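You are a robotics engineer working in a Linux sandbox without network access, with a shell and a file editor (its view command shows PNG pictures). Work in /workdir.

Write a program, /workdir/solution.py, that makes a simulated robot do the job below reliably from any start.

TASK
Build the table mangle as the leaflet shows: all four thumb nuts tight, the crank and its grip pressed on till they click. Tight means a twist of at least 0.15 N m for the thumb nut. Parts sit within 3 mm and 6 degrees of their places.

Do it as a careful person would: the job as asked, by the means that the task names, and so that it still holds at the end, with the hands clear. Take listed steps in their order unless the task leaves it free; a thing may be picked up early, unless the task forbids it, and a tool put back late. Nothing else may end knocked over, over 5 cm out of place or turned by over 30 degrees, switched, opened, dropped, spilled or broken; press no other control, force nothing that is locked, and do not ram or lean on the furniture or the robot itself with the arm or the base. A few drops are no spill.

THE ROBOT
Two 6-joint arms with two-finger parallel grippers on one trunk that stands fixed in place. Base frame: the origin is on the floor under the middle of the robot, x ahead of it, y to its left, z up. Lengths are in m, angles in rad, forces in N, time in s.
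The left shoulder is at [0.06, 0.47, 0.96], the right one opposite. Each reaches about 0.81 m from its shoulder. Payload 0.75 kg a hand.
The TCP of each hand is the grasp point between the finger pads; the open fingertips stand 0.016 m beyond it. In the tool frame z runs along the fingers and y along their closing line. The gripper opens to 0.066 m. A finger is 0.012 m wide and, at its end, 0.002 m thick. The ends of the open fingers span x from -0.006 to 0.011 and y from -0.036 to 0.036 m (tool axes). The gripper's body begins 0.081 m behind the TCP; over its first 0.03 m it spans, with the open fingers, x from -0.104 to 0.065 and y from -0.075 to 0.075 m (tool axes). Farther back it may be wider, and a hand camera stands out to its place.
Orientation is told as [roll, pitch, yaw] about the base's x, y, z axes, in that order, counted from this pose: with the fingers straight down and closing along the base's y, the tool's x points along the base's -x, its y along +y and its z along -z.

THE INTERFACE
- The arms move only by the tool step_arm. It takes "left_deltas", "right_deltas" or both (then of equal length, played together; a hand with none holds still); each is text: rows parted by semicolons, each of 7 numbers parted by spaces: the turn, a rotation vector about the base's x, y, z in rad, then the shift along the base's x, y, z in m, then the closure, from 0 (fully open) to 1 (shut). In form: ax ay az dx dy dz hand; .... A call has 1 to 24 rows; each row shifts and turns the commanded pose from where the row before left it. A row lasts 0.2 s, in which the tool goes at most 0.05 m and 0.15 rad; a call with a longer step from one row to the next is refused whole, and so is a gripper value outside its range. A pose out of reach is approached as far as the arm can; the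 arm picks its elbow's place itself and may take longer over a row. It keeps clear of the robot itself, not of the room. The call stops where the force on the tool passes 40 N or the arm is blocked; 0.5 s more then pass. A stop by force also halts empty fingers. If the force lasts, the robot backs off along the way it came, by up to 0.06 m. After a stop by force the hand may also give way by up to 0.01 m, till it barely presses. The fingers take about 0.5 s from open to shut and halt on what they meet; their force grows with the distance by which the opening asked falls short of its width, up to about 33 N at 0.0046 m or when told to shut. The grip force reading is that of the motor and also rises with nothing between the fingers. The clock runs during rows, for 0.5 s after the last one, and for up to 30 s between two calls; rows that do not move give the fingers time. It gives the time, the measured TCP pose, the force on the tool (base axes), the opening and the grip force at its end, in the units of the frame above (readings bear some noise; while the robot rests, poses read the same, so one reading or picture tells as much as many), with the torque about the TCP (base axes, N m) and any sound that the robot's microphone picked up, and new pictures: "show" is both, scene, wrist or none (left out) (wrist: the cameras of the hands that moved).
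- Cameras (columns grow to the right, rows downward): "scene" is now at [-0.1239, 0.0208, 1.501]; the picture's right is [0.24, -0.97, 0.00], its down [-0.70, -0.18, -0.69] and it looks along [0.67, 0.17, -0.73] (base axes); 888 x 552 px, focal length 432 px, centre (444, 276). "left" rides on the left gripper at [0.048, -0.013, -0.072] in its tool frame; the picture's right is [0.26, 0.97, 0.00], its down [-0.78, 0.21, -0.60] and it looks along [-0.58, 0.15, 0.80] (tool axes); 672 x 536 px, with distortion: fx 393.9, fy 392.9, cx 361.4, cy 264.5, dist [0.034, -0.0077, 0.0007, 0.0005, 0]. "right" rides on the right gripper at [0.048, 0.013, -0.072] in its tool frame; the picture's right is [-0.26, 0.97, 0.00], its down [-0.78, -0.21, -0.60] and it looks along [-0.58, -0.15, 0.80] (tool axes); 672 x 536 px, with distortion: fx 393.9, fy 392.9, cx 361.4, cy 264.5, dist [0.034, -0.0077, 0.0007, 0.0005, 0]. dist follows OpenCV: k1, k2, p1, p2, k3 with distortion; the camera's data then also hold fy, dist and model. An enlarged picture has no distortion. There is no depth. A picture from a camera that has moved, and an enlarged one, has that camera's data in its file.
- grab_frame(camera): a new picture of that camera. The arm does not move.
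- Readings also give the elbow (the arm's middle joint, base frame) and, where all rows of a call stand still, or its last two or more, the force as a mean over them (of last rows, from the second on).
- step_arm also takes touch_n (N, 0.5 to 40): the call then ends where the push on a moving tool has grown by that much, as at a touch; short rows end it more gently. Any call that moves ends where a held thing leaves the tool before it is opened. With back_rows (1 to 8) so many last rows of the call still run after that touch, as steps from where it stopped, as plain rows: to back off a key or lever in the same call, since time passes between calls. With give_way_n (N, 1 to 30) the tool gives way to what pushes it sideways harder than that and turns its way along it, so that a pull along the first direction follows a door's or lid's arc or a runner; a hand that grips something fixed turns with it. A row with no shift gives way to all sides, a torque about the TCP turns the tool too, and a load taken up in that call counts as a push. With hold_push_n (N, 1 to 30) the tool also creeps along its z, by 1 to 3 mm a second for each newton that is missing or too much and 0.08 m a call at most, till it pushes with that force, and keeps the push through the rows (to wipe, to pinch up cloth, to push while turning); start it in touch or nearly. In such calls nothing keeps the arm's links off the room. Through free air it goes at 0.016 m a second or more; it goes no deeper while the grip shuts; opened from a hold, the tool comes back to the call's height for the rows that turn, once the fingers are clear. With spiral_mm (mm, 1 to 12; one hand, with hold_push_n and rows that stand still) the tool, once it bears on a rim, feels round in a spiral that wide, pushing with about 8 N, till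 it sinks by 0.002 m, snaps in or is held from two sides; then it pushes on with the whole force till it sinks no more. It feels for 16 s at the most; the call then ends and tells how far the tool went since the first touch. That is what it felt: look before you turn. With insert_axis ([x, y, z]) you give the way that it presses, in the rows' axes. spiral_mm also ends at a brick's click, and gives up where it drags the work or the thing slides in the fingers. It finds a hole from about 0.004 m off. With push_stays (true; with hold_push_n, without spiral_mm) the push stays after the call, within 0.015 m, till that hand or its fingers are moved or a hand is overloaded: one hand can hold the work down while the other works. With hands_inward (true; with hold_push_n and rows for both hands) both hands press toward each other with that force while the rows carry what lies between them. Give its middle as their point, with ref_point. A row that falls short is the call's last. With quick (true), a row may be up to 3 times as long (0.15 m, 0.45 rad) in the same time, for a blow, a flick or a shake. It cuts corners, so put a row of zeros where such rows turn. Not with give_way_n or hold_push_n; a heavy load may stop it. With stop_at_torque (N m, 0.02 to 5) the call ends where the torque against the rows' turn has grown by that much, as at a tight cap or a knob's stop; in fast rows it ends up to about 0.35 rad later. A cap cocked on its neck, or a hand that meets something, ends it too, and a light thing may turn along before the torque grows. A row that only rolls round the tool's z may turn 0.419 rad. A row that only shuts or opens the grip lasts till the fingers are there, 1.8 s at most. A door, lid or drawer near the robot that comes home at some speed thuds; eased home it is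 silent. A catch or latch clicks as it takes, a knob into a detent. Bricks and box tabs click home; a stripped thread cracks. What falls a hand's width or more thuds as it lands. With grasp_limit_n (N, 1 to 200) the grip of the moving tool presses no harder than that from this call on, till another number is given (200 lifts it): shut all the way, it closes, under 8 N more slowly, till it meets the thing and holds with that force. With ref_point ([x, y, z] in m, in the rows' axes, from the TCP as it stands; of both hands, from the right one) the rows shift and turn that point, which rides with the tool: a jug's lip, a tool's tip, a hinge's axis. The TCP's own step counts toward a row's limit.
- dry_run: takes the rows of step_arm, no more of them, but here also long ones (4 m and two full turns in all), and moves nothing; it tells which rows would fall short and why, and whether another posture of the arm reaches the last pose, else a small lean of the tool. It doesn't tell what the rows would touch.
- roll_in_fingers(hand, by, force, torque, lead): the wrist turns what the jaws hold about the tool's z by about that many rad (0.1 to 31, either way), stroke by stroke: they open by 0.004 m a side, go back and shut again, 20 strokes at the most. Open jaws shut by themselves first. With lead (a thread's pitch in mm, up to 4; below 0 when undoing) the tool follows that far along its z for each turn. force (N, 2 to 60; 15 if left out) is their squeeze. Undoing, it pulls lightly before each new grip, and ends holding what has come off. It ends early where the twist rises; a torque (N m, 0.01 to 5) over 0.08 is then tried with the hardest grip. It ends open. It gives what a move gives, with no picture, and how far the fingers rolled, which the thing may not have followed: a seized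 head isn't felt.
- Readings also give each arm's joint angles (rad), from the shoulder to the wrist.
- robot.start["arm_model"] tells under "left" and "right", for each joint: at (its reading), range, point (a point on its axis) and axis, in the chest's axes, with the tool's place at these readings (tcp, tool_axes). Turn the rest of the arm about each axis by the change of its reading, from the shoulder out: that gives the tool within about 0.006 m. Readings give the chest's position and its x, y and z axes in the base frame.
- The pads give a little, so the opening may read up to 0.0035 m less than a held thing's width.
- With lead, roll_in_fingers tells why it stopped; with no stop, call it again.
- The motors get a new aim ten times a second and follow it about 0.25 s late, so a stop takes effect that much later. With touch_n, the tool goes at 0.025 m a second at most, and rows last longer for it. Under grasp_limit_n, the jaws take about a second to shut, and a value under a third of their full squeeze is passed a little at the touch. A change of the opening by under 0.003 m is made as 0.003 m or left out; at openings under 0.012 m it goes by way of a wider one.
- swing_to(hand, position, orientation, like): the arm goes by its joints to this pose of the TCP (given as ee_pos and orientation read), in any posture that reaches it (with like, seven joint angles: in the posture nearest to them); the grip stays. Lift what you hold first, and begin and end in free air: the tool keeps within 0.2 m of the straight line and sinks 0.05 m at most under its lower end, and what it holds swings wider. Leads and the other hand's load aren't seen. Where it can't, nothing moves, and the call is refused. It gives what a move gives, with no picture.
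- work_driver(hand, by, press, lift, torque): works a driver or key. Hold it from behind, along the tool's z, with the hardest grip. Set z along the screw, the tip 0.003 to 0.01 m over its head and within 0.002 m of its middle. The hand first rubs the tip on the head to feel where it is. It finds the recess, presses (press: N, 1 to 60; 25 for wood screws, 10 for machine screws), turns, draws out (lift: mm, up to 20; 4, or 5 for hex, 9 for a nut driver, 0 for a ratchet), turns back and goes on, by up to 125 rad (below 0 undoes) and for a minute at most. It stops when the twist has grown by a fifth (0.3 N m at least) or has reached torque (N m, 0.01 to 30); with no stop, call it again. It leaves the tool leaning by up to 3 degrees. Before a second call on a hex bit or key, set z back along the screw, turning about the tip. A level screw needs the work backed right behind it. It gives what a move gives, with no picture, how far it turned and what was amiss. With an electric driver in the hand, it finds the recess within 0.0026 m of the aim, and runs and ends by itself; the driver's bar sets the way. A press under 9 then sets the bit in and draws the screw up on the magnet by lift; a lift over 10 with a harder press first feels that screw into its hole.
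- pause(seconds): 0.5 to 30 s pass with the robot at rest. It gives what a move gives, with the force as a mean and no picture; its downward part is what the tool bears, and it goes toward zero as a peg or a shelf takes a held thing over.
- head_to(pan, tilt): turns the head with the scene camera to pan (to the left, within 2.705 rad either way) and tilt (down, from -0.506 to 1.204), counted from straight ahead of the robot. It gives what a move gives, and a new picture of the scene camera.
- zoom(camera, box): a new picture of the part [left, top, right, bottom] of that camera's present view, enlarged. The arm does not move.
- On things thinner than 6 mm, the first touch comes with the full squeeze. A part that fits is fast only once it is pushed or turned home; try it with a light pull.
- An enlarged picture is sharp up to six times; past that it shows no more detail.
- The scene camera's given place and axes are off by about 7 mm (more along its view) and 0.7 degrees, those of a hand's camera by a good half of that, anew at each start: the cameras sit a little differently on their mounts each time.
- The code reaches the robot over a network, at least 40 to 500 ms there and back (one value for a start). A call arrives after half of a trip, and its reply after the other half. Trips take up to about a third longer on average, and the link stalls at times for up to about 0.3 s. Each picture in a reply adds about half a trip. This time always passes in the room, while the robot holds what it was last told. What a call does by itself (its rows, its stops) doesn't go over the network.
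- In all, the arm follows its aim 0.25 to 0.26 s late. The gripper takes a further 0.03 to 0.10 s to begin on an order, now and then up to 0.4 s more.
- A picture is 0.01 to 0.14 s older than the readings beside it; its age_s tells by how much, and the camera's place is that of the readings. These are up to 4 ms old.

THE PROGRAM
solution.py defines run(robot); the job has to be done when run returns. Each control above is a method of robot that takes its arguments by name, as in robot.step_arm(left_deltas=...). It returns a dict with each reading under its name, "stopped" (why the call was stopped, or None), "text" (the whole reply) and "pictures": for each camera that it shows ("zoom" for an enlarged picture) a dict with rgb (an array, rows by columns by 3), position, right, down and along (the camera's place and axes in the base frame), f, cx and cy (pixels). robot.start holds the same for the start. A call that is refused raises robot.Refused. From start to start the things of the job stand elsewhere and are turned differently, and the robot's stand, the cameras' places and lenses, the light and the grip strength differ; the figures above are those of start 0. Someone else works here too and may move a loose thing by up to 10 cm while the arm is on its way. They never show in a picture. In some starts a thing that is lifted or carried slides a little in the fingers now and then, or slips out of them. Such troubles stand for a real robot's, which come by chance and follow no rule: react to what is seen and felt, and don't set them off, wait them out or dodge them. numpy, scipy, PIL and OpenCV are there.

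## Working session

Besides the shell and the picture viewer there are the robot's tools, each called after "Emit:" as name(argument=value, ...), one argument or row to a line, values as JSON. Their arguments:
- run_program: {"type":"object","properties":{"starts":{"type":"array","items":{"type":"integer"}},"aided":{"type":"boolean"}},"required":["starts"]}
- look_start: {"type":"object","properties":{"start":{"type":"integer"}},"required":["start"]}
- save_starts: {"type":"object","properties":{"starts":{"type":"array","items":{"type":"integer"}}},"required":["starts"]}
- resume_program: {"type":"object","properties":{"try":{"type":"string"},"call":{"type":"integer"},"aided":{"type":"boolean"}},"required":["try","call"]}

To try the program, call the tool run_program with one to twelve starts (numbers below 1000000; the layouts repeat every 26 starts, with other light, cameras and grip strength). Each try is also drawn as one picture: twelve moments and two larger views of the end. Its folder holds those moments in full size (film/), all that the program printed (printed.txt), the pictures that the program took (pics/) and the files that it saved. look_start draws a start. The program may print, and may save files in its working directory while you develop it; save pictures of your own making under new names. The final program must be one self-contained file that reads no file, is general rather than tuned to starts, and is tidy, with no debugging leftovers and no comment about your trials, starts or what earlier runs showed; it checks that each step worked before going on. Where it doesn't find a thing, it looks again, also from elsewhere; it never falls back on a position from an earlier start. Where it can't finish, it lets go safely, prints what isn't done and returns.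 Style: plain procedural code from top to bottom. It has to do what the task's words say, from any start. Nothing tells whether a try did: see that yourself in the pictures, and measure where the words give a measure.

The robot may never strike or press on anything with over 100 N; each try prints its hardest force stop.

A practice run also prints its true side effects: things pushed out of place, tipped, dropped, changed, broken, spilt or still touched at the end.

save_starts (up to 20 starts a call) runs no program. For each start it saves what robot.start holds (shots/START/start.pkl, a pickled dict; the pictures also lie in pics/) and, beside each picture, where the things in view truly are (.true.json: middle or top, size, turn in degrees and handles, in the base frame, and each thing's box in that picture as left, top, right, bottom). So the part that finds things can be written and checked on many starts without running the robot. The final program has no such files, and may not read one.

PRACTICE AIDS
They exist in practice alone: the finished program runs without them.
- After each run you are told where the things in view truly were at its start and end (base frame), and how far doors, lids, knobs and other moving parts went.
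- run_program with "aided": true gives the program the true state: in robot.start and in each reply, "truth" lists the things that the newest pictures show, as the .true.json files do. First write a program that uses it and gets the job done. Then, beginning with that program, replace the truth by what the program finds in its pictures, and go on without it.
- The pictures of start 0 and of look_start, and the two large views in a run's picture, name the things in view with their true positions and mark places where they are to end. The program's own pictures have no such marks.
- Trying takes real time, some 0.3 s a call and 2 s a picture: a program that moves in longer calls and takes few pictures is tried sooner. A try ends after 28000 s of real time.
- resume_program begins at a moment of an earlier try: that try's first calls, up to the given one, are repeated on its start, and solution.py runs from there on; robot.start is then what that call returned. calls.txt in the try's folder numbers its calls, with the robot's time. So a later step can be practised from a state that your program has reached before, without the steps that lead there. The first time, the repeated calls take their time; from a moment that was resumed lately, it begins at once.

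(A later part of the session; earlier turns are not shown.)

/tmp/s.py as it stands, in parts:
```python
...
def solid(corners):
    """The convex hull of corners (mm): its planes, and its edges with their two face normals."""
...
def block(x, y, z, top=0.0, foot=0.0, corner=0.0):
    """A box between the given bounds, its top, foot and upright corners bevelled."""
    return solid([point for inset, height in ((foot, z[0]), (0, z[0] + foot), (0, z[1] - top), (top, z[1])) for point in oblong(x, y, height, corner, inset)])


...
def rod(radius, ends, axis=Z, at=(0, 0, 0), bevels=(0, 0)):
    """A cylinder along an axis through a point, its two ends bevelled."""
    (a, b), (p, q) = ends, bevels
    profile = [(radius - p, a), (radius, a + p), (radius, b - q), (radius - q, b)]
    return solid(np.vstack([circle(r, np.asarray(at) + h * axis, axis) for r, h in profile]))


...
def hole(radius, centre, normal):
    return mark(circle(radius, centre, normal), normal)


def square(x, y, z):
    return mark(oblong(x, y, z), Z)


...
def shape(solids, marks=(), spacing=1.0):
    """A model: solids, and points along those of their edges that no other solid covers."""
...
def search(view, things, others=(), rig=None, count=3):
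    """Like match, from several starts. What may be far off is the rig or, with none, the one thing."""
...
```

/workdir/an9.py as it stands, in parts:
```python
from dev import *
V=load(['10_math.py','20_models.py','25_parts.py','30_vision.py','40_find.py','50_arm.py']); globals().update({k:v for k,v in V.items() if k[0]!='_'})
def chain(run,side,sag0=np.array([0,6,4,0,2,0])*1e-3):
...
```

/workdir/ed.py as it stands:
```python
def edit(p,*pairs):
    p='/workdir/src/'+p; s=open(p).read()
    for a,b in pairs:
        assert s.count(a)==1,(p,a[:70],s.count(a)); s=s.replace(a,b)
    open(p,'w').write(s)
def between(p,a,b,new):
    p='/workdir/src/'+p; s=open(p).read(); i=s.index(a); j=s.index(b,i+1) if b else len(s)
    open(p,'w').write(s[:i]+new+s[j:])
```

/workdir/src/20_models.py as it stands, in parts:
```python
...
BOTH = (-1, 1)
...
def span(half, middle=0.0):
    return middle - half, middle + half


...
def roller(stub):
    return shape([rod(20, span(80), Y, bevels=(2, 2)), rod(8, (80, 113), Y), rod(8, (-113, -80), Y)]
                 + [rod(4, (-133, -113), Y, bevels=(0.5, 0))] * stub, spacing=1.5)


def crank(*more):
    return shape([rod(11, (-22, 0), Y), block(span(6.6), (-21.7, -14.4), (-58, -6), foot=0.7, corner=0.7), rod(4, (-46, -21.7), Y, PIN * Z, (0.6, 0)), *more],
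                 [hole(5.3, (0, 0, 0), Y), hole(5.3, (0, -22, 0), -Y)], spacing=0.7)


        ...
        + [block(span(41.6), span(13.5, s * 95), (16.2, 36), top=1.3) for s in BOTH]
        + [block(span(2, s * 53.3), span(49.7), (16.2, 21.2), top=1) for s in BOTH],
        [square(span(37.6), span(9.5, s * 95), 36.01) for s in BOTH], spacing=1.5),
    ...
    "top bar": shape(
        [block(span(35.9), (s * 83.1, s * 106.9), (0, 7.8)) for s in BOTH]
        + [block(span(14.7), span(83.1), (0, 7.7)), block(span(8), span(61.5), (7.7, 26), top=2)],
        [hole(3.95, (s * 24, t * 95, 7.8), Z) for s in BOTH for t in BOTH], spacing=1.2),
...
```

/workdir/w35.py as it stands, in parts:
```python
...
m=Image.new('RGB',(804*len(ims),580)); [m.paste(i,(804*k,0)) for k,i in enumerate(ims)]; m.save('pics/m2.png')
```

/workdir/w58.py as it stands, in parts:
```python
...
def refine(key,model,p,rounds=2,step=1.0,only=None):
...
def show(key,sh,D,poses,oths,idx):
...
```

View /workdir/pics/m.png

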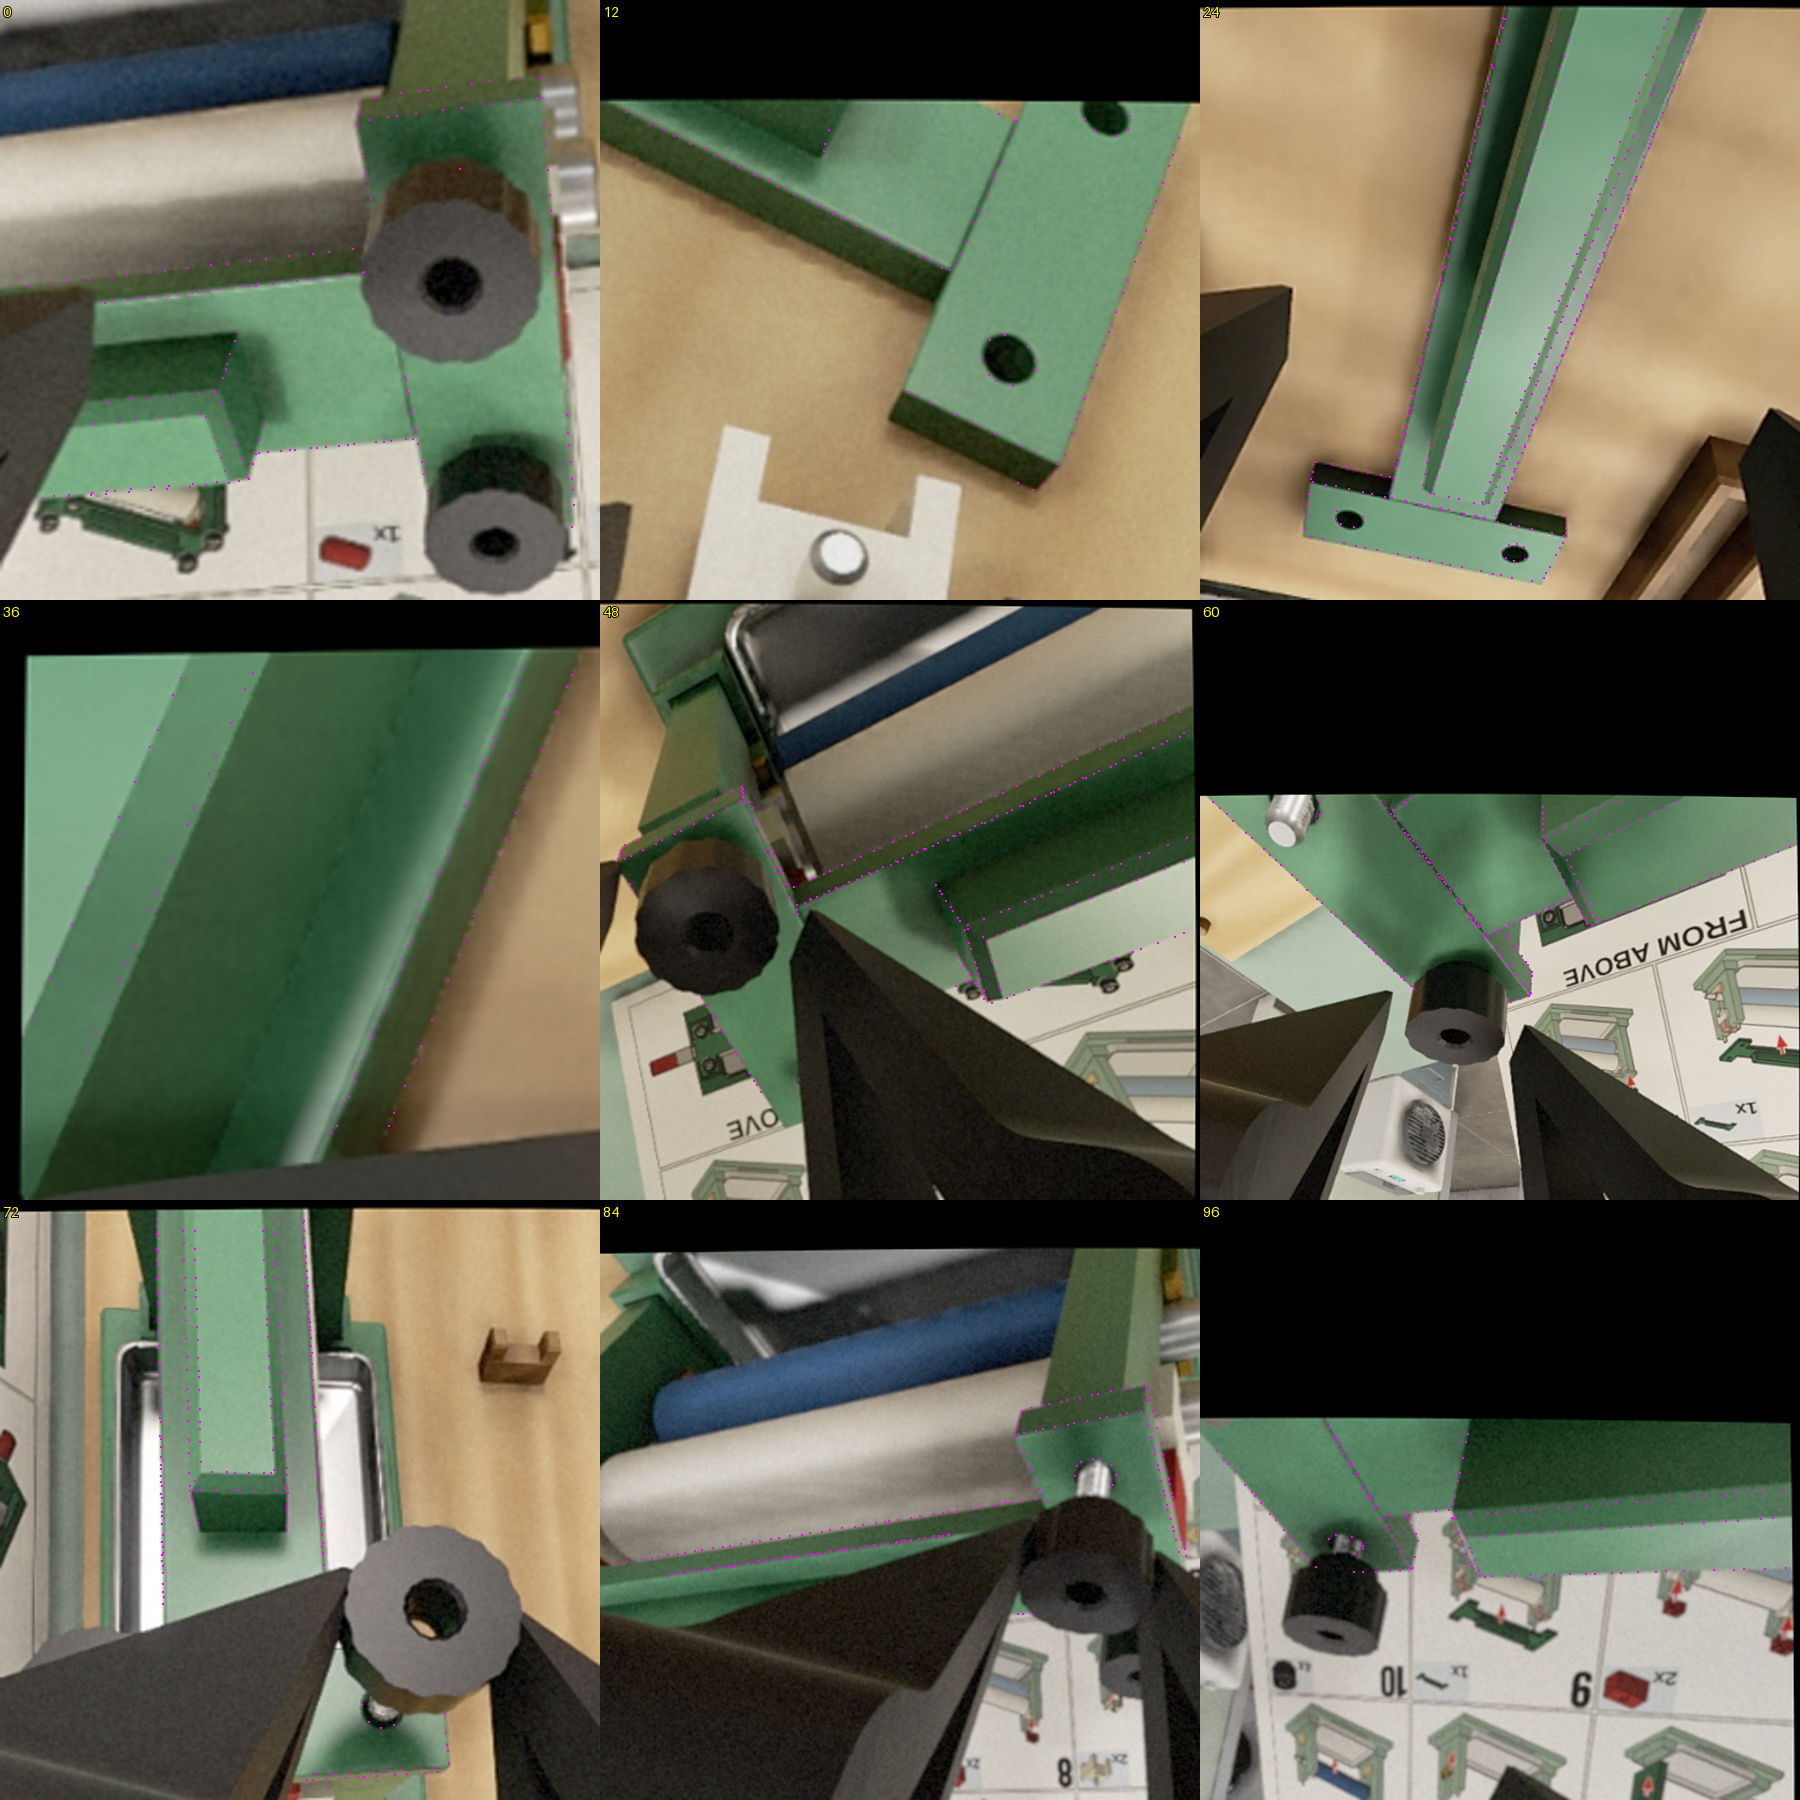

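```bash
cd /workdir && python - <<'E'
from ed import *
edit('20_models.py',("[block(span(35.9), (s * 83.1, s * 106.9), (0, 7.8)) for s in BOTH]","[block(span(35.8), (s * 83.2, s * 106.9), (0, 7.8)) for s in BOTH]"),
("[block(span(14.7), span(83.1), (0, 7.7)), block(span(8), span(61.5), (7.7, 26), top=2)]","[block(span(14.7), span(83.2), (0, 7.7)), block(span(8), span(60), (7.7, 25.8), top=2.1)]"))
E
for a in "frame 10 120" "base 8 150" "lower_bearing 7 80" "upper_bearing 7 80" "buffer 7 60" "thumb_nut 7 80" "crank 7 100" "grip 7 60" "drive_roller 7 80"; do python w57.py $a; done
cat > w60.py <<'E'
from w58 import *
def frame(p):
    leg=lambda side: solid([(side * x, s * y, z) for s in BOTH for x, y, z in ((p['xi'], p['y'], p['zb']), (p['xo'], p['y'], p['zb']), (p['xi'], p['y'], p['zt']-p['bz']), (p['xo'], p['y'], p['zt']-p['bz']), (p['xi']+p['bi'], p['y']-p['by'], p['zt']), (p['xo']-p['bo'], p['y']-p['by'], p['zt']))])
    return shape([block(span(p['xo']), span(p['y']), (0, p['zb']))] + [leg(s) for s in BOTH]+ [rod(p['r'], (p['zt'], p['zs']), at=(s * p['xs'], 0, 0), bevels=(0, p['bs'])) for s in BOTH], spacing=1.0)
def base(p): return shape(
        [block(span(p['x']), span(p['y']), (p['z0'], p['z1']), top=p['t'], corner=p['c'])]
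        + [block(span(p['sx']), span(p['sy'], s * 95), (p['z1'], p['sz']), top=p['st']) for s in BOTH]
        + [block(span(p['rw'], s * p['rx']), span(p['ry']), (p['z1'], p['rz']), top=p['rt']) for s in BOTH],
        [square(span(p['qx']), span(p['qy'], s * 95), p['sz']+.01) for s in BOTH], spacing=1.5)
def lower(p): return shape([block(span(p['x']), span(p['y']), (0, p['z']))]
        + [block((s * p['x'], s * p['xo']), (t * p['yi'], t * p['y']), (0, p['z'])) for s in BOTH for t in BOTH]
        + [block((s * p['xi'], s * p['xo']), (t * p['yi'], t * p['y']), (p['z'], p['zt']), top=p['t']) for s in BOTH for t in BOTH], spacing=0.7)
def upper(p): return shape([block(span(p['x']), span(p['y']), (p['z'], p['zt'])), rod(p['r'], (p['zt'], p['zp']), bevels=(0, p['b']))]
        + [block((s * p['x'], s * p['xo']), (t * p['yi'], t * p['y']), (p['z'], p['zt'])) for s in BOTH for t in BOTH]
        + [block((s * p['xi'], s * p['xo']), (t * p['yi'], t * p['y']), (0, p['z']), foot=p['t']) for s in BOTH for t in BOTH], spacing=0.7)
def buffer(p): return shape([block(span(p['x']), span(p['y']), (0, p['z']))], [hole(p['r'], (0, 0, p['z']), Z), hole(p['r'], (0, 0, 0), -Z)], spacing=0.7)
def nut(p): return shape([rod(p['r0'], (0, p['z0'])), rod(p['r'], (p['z0'], p['z']))], [hole(p['h'], (0, 0, p['z']), Z), hole(p['h'], (0, 0, 0), -Z)], spacing=0.7)
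def crank_(p): return shape([rod(p['r'], (-p['l'], 0), Y), block(span(p['ax']), (-p['ay0'], -p['ay1']), (-p['az'], -6), foot=p['f'], corner=p['c']), rod(p['pr'], (-p['pl'], -p['ay0']), Y, (0,0,-p['pz']), (p['pb'], 0))],
                 [hole(p['h'], (0, 0, 0), Y), hole(p['h'], (0, -p['l'], 0), -Y)], spacing=0.7)
def grip(p): return shape([rod(p['r'], (-p['l'], 0), Y, bevels=(p['b'], p['b2']))], [hole(p['h'], (0, 0, 0), Y)], spacing=0.7)
def roller_(p): return shape([rod(p['r'], span(p['l']), Y, bevels=(p['b'], p['b'])), rod(p['j'], (p['l'], p['lj']), Y), rod(p['j'], (-p['lj'], -p['l']), Y),rod(p['s'], (-p['ls'], -p['lj']), Y, bevels=(p['sb'], 0))], spacing=1.5)
M={'frame':(frame,dict(xi=8.6,xo=36,y=8,zb=36,zt=143,bz=1.8,bi=1.2,bo=1.2,by=1.2,r=3,zs=158,xs=24,bs=.9)),
'base':(base,dict(x=59.8,y=112.3,z0=3.5,z1=16.2,t=1.5,c=1.6,sx=41.6,sy=13.5,sz=36,st=1.3,rw=2,rx=53.3,ry=49.7,rz=21.2,rt=1,qx=37.6,qy=9.5)),
'lower_bearing':(lower,dict(x=8.05,y=13.6,z=15.9,xo=16,yi=8.6,xi=8.6,zt=22.7,t=1.2)),
'upper_bearing':(upper,dict(x=8.05,y=13.6,z=6.8,zt=22.8,r=3,zp=31.8,b=.9,xo=16,yi=8.6,xi=8.6,t=1.2)),
'buffer':(buffer,dict(x=7.9,y=13.9,z=17.6,r=3.85)),'thumb_nut':(nut,dict(r0=8.05,z0=3.8,r=10.8,z=14.9,h=3.95)),
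'crank':(crank_,dict(r=11,l=22,ax=6.6,ay0=21.7,ay1=14.4,az=58,f=.7,c=.7,pr=4,pl=46,pz=50.1,pb=.6,h=5.3)),'grip':(grip,dict(r=11,l=40.3,b=3.05,b2=0,h=5.2)),
'drive_roller':(roller_,dict(r=20,l=80,b=2,j=8,lj=113,s=4,ls=133,sb=.5))}
for key in sys.argv[1:]:
    model,p=M[key]; print('==',key); p0=dict(p); D,poses,oths=refine(key,model,p)
    print('CHANGED',key,{k:(p0[k],round(float(p[k]),2)) for k in p if abs(p[k]-p0[k])>.25})
    show(key,model(p),D,poses,oths,range(0,len(D),max(len(D)//6,1))[:6]); os.system(f'cp pics/m.png pics/m_{key}.png')
E
(timeout 500 python w60.py frame lower_bearing buffer thumb_nut crank > /tmp/a.txt 2>&1 &  sleep 3; timeout 490 python w60.py base upper_bearing grip drive_roller > /tmp/b.txt 2>&1; wait); grep -h "==\|start\|^0\.\|CHANGED\|Error" /tmp/a.txt /tmp/b.txt | cut -c1-260
```

```text
70
46
21
40
33
49
36
29
18
== frame
start 0.666
0.668 {'xi': 8.6, 'xo': 36.0, 'y': 8.0, 'zb': 35.3, 'zt': 143.0, 'bz': 1.8, 'bi': 1.2, 'bo': 1.2, 'by': 1.2, 'r': 3.0, 'zs': 158.0, 'xs': 24.0, 'bs': 0.9}
0.669 {'xi': 8.6, 'xo': 36.0, 'y': 8.0, 'zb': 35.0, 'zt': 143.0, 'bz': 1.8, 'bi': 1.2, 'bo': 1.2, 'by': 1.2, 'r': 3.0, 'zs': 158.0, 'xs': 24.0, 'bs': 0.9}
CHANGED frame {'zb': (36, 35.0)}
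== lower_bearing
start 0.624
0.623 {'x': 8.05, 'y': 13.6, 'z': 15.9, 'xo': 16.0, 'yi': 8.6, 'xi': 8.6, 'zt': 22.7, 't': 1.2}
0.624 {'x': 8.05, 'y': 13.6, 'z': 15.9, 'xo': 16.0, 'yi': 8.6, 'xi': 8.6, 'zt': 22.7, 't': 1.2}
CHANGED lower_bearing {}
== buffer
start 0.728
0.732 {'x': 7.9, 'y': 13.9, 'z': 17.6, 'r': 3.85}
0.734 {'x': 7.9, 'y': 13.9, 'z': 17.6, 'r': 3.85}
CHANGED buffer {}
== thumb_nut
start 0.667
0.668 {'r0': 8.05, 'z0': 3.8, 'r': 10.8, 'z': 14.9, 'h': 3.95}
0.669 {'r0': 8.05, 'z0': 3.8, 'r': 10.8, 'z': 14.9, 'h': 3.95}
CHANGED thumb_nut {}
== crank
start 0.597
0.609 {'r': 11.0, 'l': 22.0, 'ax': 6.6, 'ay0': 21.7, 'ay1': 14.4, 'az': 58.0, 'f': 0.7, 'c': 0.7, 'pr': 4.0, 'pl': 46.0, 'pz': 50.1, 'pb': 0.6, 'h': 6.0}
0.627 {'r': 11.0, 'l': 21.7, 'ax': 6.6, 'ay0': 21.7, 'ay1': 14.1, 'az': 58.0, 'f': 0.7, 'c': 1.0, 'pr': 4.0, 'pl': 46.0, 'pz': 50.1, 'pb': 0.9, 'h': 6.0}
CHANGED crank {'l': (22, 21.7), 'ay1': (14.4, 14.1), 'c': (0.7, 1.0), 'pb': (0.6, 0.9), 'h': (5.3, 6.0)}
== base
start 0.561
0.594 {'x': 59.8, 'y': 112.3, 'z0': 3.5, 'z1': 16.2, 't': 0.1, 'c': 2.3, 'sx': 41.6, 'sy': 13.5, 'sz': 36.0, 'st': 1.3, 'rw': 2.0, 'rx': 53.3, 'ry': 49.7, 'rz': 21.9, 'rt': 1.0, 'qx': 37.6, 'qy': 9.5}
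0.619 {'x': 59.5, 'y': 112.6, 'z0': 3.8, 'z1': 15.6, 't': 0.1, 'c': 2.3, 'sx': 41.6, 'sy': 13.5, 'sz': 36.3, 'st': 1.6, 'rw': 2.0, 'rx': 53.3, 'ry': 49.4, 'rz': 22.2, 'rt': 1.0, 'qx': 37.3, 'qy': 9.5}
CHANGED base {'x': (59.8, 59.5), 'y': (112.3, 112.6), 'z0': (3.5, 3.8), 'z1': (16.2, 15.6), 't': (1.5, 0.1), 'c': (1.6, 2.3), 'sz': (36, 36.3), 'st': (1.3, 1.6), 'ry': (49.7, 49.4), 'rz': (21.2, 22.2), 'qx': (37.6, 37.3)}
== upper_bearing
start 0.675
0.676 {'x': 8.05, 'y': 13.6, 'z': 6.8, 'zt': 22.8, 'r': 3.0, 'zp': 31.8, 'b': 0.9, 'xo': 16.0, 'yi': 8.6, 'xi': 8.6, 't': 1.2}
0.677 {'x': 8.05, 'y': 13.6, 'z': 6.8, 'zt': 22.8, 'r': 3.0, 'zp': 31.8, 'b': 0.9, 'xo': 16.0, 'yi': 8.6, 'xi': 8.6, 't': 1.5}
CHANGED upper_bearing {'t': (1.2, 1.5)}
== grip
start 0.721
0.722 {'r': 11.0, 'l': 40.3, 'b': 3.05, 'b2': 0.0, 'h': 5.2}
0.722 {'r': 11.0, 'l': 40.3, 'b': 3.05, 'b2': 0.0, 'h': 5.2}
CHANGED grip {}
== drive_roller
start 0.724
0.741 {'r': 20.0, 'l': 80.0, 'b': 2.0, 'j': 8.0, 'lj': 113.0, 's': 4.7, 'ls': 132.3, 'sb': 0.5}
0.752 {'r': 20.0, 'l': 80.6, 'b': 1.7, 'j': 8.0, 'lj': 113.3, 's': 5.0, 'ls': 132.9, 'sb': 0.2}
CHANGED drive_roller {'l': (80, 80.6), 'b': (2, 1.7), 'lj': (113, 113.3), 's': (4, 5.0), 'sb': (0.5, 0.2)}
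```

View /workdir/pics/m_base.png

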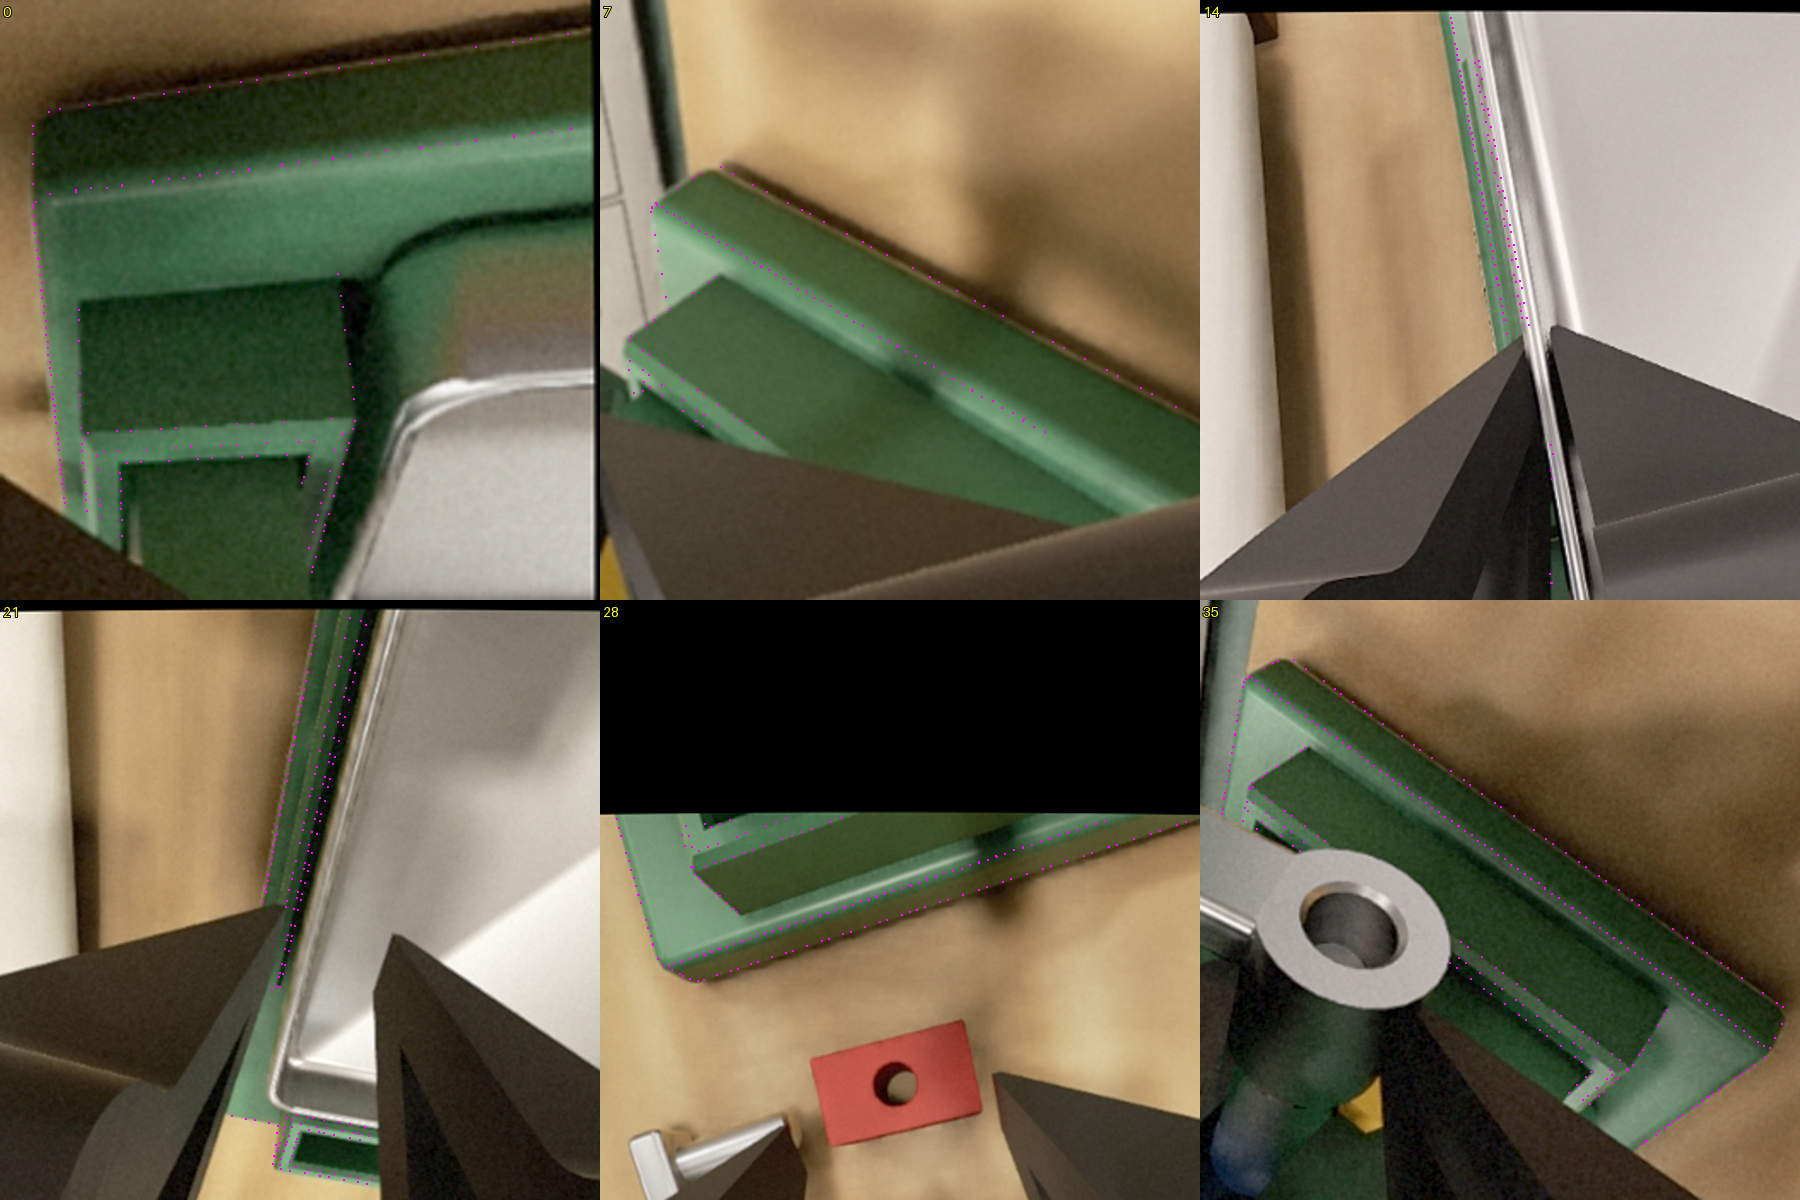

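```bash
cd /workdir && sed -n '/== base/,/CHANGED/p' /tmp/b.txt | cut -c1-90 | head -20; sed -n '/== drive/,/CHANGED/p' /tmp/b.txt | cut -c1-90 | sed -n 12,19p
```

```text
== base
start 0.561
x 59.8 [0.505, 0.554, 0.563, 0.527, 0.52]
y 112.3 [0.546, 0.557, 0.563, 0.56, 0.548]
z0 3.5 [0.548, 0.56, 0.563, 0.56, 0.556]
z1 16.2 [0.536, 0.557, 0.563, 0.557, 0.546]
t 0.1 [0.593, 0.559, 0.563, 0.564, 0.537]
c 2.3 [0.592, 0.593, 0.593, 0.594, 0.594]
sx 41.6 [0.583, 0.588, 0.594, 0.592, 0.584]
sy 13.5 [0.569, 0.581, 0.594, 0.583, 0.578]
sz 36.0 [0.58, 0.591, 0.594, 0.593, 0.591]
st 1.3 [0.581, 0.594, 0.586, 0.575]
rw 2.0 [0.561, 0.547, 0.594, 0.56, 0.56]
rx 53.3 [0.549, 0.557, 0.594, 0.556, 0.543]
ry 49.7 [0.593, 0.593, 0.594, 0.593, 0.592]
rz 21.9 [0.579, 0.583, 0.594, 0.598, 0.588]
rt 1.0 [0.558, 0.598, 0.537, 0.541]
qx 37.6 [0.596, 0.597, 0.598, 0.597, 0.595]
qy 9.5 [0.593, 0.593, 0.598, 0.588, 0.587]
0.594 {'x': 59.8, 'y': 112.3, 'z0': 3.5, 'z1': 16.2, 't': 0.1, 'c': 2.3, 'sx': 41.6, 'sy':
r 20.0 [0.654, 0.733, 0.741, 0.728, 0.657]
l 80.6 [0.74, 0.742, 0.741, 0.743, 0.743]
b 1.7 [0.737, 0.743, 0.743, 0.743, 0.743]
j 8.0 [0.722, 0.737, 0.743, 0.742, 0.728]
lj 113.3 [0.738, 0.741, 0.743, 0.745, 0.744]
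s 5.0 [0.726, 0.734, 0.745, 0.748, 0.736]
ls 132.9 [0.748, 0.749, 0.748, 0.747, 0.751]
sb 0.2 [0.751, 0.751, 0.746, 0.749]
```

```bash
cd /workdir && python - <<'E'
from ed import *
edit('20_models.py',("(16.2, 21.2), top=1)","(16.2, 22), top=1)"),("[rod(4, (-133, -113), Y, bevels=(0.5, 0))]","[rod(5, (-133, -113), Y, bevels=(0.5, 0))]"),
("[hole(5.3, (0, 0, 0), Y), hole(5.3, (0, -22, 0), -Y)]","[hole(6, (0, 0, 0), Y), hole(6, (0, -22, 0), -Y)]"),("(-21.7, -14.4), (-58, -6)","(-21.7, -14.2), (-58, -6)"))
E
cat > w61.py <<'E'
import glob,re,sys
for d in sorted(glob.glob('runs/0[23]*')):
    try: L=open(d+'/log.txt').read().split('\n')
    except: continue
    for i,l in enumerate(L):
        if 'orbit tw' in l and 'slide_in = ' in L[i+1]:
            pre=L[max(0,i-80):i]; pl=[x for x in pre if ' plan thumb' in x]; sl=[x for x in pre if 'slide_to' in x][-1]; mv=[x for x in pre if ' move ' in x]
            post=L[i:i+40]; lk=[x for x in post if ' look ' in x][:1]
            f=lambda s: re.sub(r'\s+',' ',s)
            print(d[5:],l[:5],f(re.search(r'z@stop \[.*?\]',pl[-1])[0][7:]) if pl else '','|',f(sl[sl.find('True')+5:]),'| F',f(mv[-2][mv[-2].find(' F ')+3:]),'| orb',f(mv[-1][mv[-1].find('move')+5:][:2]+mv[-1][mv[-1].find('miss')+5:]),'|',f(lk[0][lk[0].find('thumb nut')+10:])[:28] if lk else '')
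E
python w61.py
```

```text
028_start4 1040  [ 4. -3. -9.] | [ 0.6 -0.4 5.9] | F [-7.1, 5.8, -3.5] C | orb l [ 1.3 -0.2 2.8] F [-5.3, 3.7, -2.3] C | 0.77/87 [ 0.2 -0.1 0.1] [-0.
028_start4 1268  [ 1. -1. -10.] | [ 1.2 -0.1 6. ] | F [2.3, -1.4, -0.2] C | orb l [ 1. -0.1 1.6] F [-16.1, 6.4, -7.5] C | 0.66/81 [ 0.3 -0.1 1.6] [-0.
028_start4 1401  [ 2. -2. -9.] | [-0.1 0.2 6.6] | F [8.2, -9.4, 5.7] C | orb l [0.6 0.7 2.5] F [3.6, -2.9, -0.9] C | 0.77/87 [ 0.1 -0.2 -0. ] [0.
028_start4 1570  [ 6. -0. -8.] | [-0.5 -0.2 7.1] | F [-1.2, 0.2, 0.7] C | orb l [5.6 5. 6.8] F [0.6, 3.8, -0.8] C | 0.71/94 [-0.3 -0.3 0.9] [-0.
029_start105  858  [ 2. -2. -9.] | [ 0.1 -0.1 6.2] | F [0.7, -1.8, -1.6] C | orb l [-0.8 -1.2 3. ] F [-3.4, 1.1, -1.5] C | 0.79/88 [0.1 0.3 0.2] [-0.1 
029_start105  952  [ -2. -0. -10.] | [ 0.5 -0.8 7.9] | F [-12.4, 3.2, -2.9] C | orb l [-0.1 -0.4 0.4] F [17.1, -10.2, 8.9] C | 0.72/57 [ 0.2 -0.4 0.8] [ 0.
029_start105 1052  [ 3. -5. -8.] | [0.2 0.2 6.4] | F [-8.7, 7.0, -0.8] C | orb l [-1.4 -1.7 5.1] F [0.8, -2.5, 2.4] C | 0.78/98 [0.1 0.2 0.4] [-0.1 
029_start105 1154  [ 3. -6. -8.] | [-0.3 0.2 6.8] | F [5.5, 2.9, 6.5] C | orb l [-0.6 0.3 3.9] F [-8.1, 1.4, -0.1] C | 0.79/99 [-0. 0.2 0.6] [-0.3 
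031_start156  920  [ 5. -5. -6.] | [ 1. -0.5 6.1] | F [16.7, -9.5, 2.4] C | orb l [-1. -2.3 6. ] F [-13.0, 4.8, -1.7] C | 0.66/103 [ 0.5 -0.1 0.4] [-0
031_start156 1395  [ 5. -1. -9.] | [ 0.2 -0.7 5.7] | F [-8.6, 3.9, -3.2] C | orb l [ 2.3 -1.7 5.4] F [2.8, -2.1, 0.5] C | 0.65/102 [ 0.6 -0.2 -0.1] [-
031_start156 1526  [ 6. 6. -5.] | [0.9 0.8 6. ] | F [0.7, 0.3, -0.3] C | orb r [0.1 1. 3.3] F [10.8, 16.7, -0.9] C | 0.79/60 [ 0.3 -0.2 -0.1] [0.
031_start156 1700  [ 3. -2. -9.] | [ 0.1 -0.1 6.1] | F [-5.6, 2.6, -5.9] C | orb l [ 0.3 -1.3 2.8] F [2.3, -2.1, 0.6] C | 0.68/85 [-0. -0.4 -0.2] [-0.
031_start174  657  [ 4. -4. -9.] | [-0.2 0.2 6.5] | F [-10.9, 14.0, -7.3] C | orb l [ 0.5 -0.9 1.1] F [8.9, -7.6, 3.7] C | 0.76/93 [-0.6 0.5 0.7] [-0.2
031_start174  785  [ 3. -6. -8.] | [ 0.4 -0.6 5.9] | F [-1.5, 2.0, -2.0] C | orb l [-0.3 0.4 1. ] F [-12.3, 2.5, -6.1] C | 0.77/98 [ 0.3 -0.1 0. ] [-0.
031_start174  890  [ 4. 4. -9.] | [0.2 0.1 6.4] | F [0.0, -0.4, 2.5] C | orb r [0.5 0. 2.2] F [7.0, 12.4, 3.2] C | 0.77/92 [0.2 0.1 0.4] [-0.2 
031_start174  982  [ 7. 7. -2.] | [0.1 0.2 6.2] | F [-4.5, -6.8, -0.2] C | orb r [-0.2 0.3 0.3] F [4.0, 14.1, -3.7] C | 0.71/92 [0.1 0.2 0.1] [ 0.1 
031_start181  638  [ 3. -2. -9.] | [ 0.9 -0.5 6.2] | F [-5.7, 3.4, -1.0] C | orb l [-0.2 -0.5 0.2] F [-5.5, 2.0, -1.7] C | 0.77/92 [ 0.3 -0.2 0.1] [ 0.
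031_start181  724  [ 5. -1. -9.] | [ 0.2 -0.8 6.8] | F [-4.3, 1.2, 1.4] C | orb l [-0.5 0.5 0.1] F [-2.4, 1.3, 1.3] C | 0.75/100 [ 0.1 -0.6 1.2] [ 0
031_start181  811  [ 6. -2. -8.] | [0.1 0. 6.3] | F [-1.5, 0.7, -2.4] C | orb l [-1.8 0.2 -0.7] F [-4.1, 0.3, -4.4] C | 0.76/102 [ 0.2 -0.2 -0. ] [ 
031_start181  927  [-2. -7. -6.] | [-0.3 0.2 7.4] | F [3.9, 2.6, 3.4] C | orb l [0.7 0.3 1.6] F [-11.0, 0.1, -4.5] C | 0.73/108 [-0. -0.7 1.6] [ 0.
032_start208  734  [ 7. -4. -6.] | [0.3 0.1 6.7] | F [-0.8, 0.1, -2.6] C | orb l [-0.7 -3.4 7.3] F [16.2, -7.9, 2.9] C | 0.71/97 [-0. -0.2 0.4] [-0.2
032_start208  990  [ 4. -2. -9.] | [ 0.5 -0.2 6. ] | F [16.9, -5.5, 4.2] C | orb l [ 0.2 -2.1 5.1] F [9.2, -3.0, 2.4] C | 0.70/92 [0.6 0. 0.1] [ 0. -0
032_start208 1089  [ 8. 4. -5.] | [1. 0.1 6.3] | F [-0.7, -0.4, -0.4] C | orb r [ 0.7 -0.7 1.8] F [-5.8, -7.4, -1.3] C | 0.68/95 [0.3 0.1 0.4] [-0.3 
032_start208 1241  [ 3. -2. -9.] | [ 0.2 -0.1 6.4] | F [10.0, -3.7, 5.7] C | orb l [ 0.6 -1.9 3.4] F [1.6, -1.8, -0.2] C | 0.76/81 [ 0.2 -0.1 0.5] [-0.
032_start211  666  [ 1. -1. -10.] | [ 0.8 -0.4 5.9] | F [-4.2, 2.6, -2.6] C | orb l [ 1. -0.4 0.2] F [4.7, -2.7, 0.8] C | 0.15/85 [-0. 0. 0.] [0. 0. 0
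032_start211  721  [ 2. -1. -10.] | [ 0.3 -0.7 3.5] | F [7.2, -5.6, 4.7] C | orb l [-0.7 0.4 0.9] F [6.8, -5.4, 2.2] C | 0.20/89 [0. 0. 0.] [0. 0. 0.
032_start211  792  [ 3. -1. -9.] | [-1.1 -0.1 6.3] | F [2.5, 0.0, 1.6] C | orb l [-0.8 0. 1.2] F [6.4, -2.7, 2.5] C | 0.22/88 [-0. -0. -0.] [0. 0.
032_start211  901  [ 5. -1. -9.] | [1.1 0.1 5.3] | F [0.7, 1.9, -1.8] C | orb l [-2.2 -4.5 1.8] F [-7.3, -2.5, -0.8] C | 0.74/98 [ 0.3 -0.1 -0.3] [-0
032_start211 1035  [9. 5. 0.] | [ 0.1 -0. 5.5] | F [2.6, -3.4, -18.6] C | orb l [ 1.3 -1.1 6.7] F [5.4, -7.5, -17.2] C | 0.72/95 [ 0.1 -0.3 0.1] [ 0.
032_start222  598  [ 2. -2. -9.] | [ 0.2 -0.6 6.5] | F [-6.6, 6.1, -2.3] C | orb l [ 0.4 1.1 -2.5] F [1.7, 1.1, 0.6] C | 0.77/89 [ 0.2 0.5 -0.4] [-0.
032_start222  705  [ 5. -4. -8.] | [ 0.1 -0.1 6.6] | F [-4.6, 1.6, 1.0] C | orb l [-1.2 3. -4.7] F [-5.7, 1.4, -6.0] C | 0.78/100 [0.4 0. 0.5] [ 0. 0
032_start222  826  [ 4. 7. -7.] | [0.2 0.2 7.9] | F [-15.9, -20.6, -4.7] C | orb r [-0.1 2.5 14.9] F [-10.4, -21.0, -2.0] C | 0.26/53 [0. 0. 0.] [0. 0. 0.
032_start222  901  [ 4. 7. -6.] | [0.2 0.3 6.1] | F [-4.5, -2.8, -2.4] C | orb r [ 0.2 -0.5 3.2] F [-10.8, -22.3, -5.1] C | 0.24/96 [-0. 0. 0.] [0. 0. 0
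032_start222 1007  [ 2. -7. -7.] | [ 0. -0.2 6.1] | F [2.7, 0.9, 3.4] C | orb l [ 0.6 0.6 -3.1] F [-10.9, 3.6, -6.9] C | 0.71/101 [ 0.2 -0.1 0.3] [-0
032_start231  712  [ 5. -5. -8.] | [-0.1 0.1 5.8] | F [-7.5, 7.6, -3.7] C | orb l [1.8 1. 4.3] F [-15.8, 11.1, -5.8] C | 0.67/99 [ 0. 0.5 -0.5] [-0.1
032_start231  817  [ 2. -1. -10.] | [ 0.4 -0.1 5.3] | F [17.6, -10.7, 7.8] C | orb l [-0.1 1.5 2.3] F [-18.6, 9.5, -11.1] C | 0.72/87 [ 0.2 -0.1 1. ] [-0.
032_start231  914  [ 4. 4. -9.] | [0.2 0.6 6.8] | F [-8.8, -9.6, -8.4] C | orb r [0.4 1.6 4.6] F [12.7, 18.0, 3.8] C | 0.29/89 [-0.1 0.6 -1.3] [-0.
032_start231 1024  [-4. -7. -6.] | [0.3 0.2 7.1] | F [10.4, -1.6, 3.9] C | orb l [-2.1 -3.3 2.7] F [-23.1, 3.9, -4.6] C | 0.71/123 [0.5 0.1 1.2] [ 0.1
```

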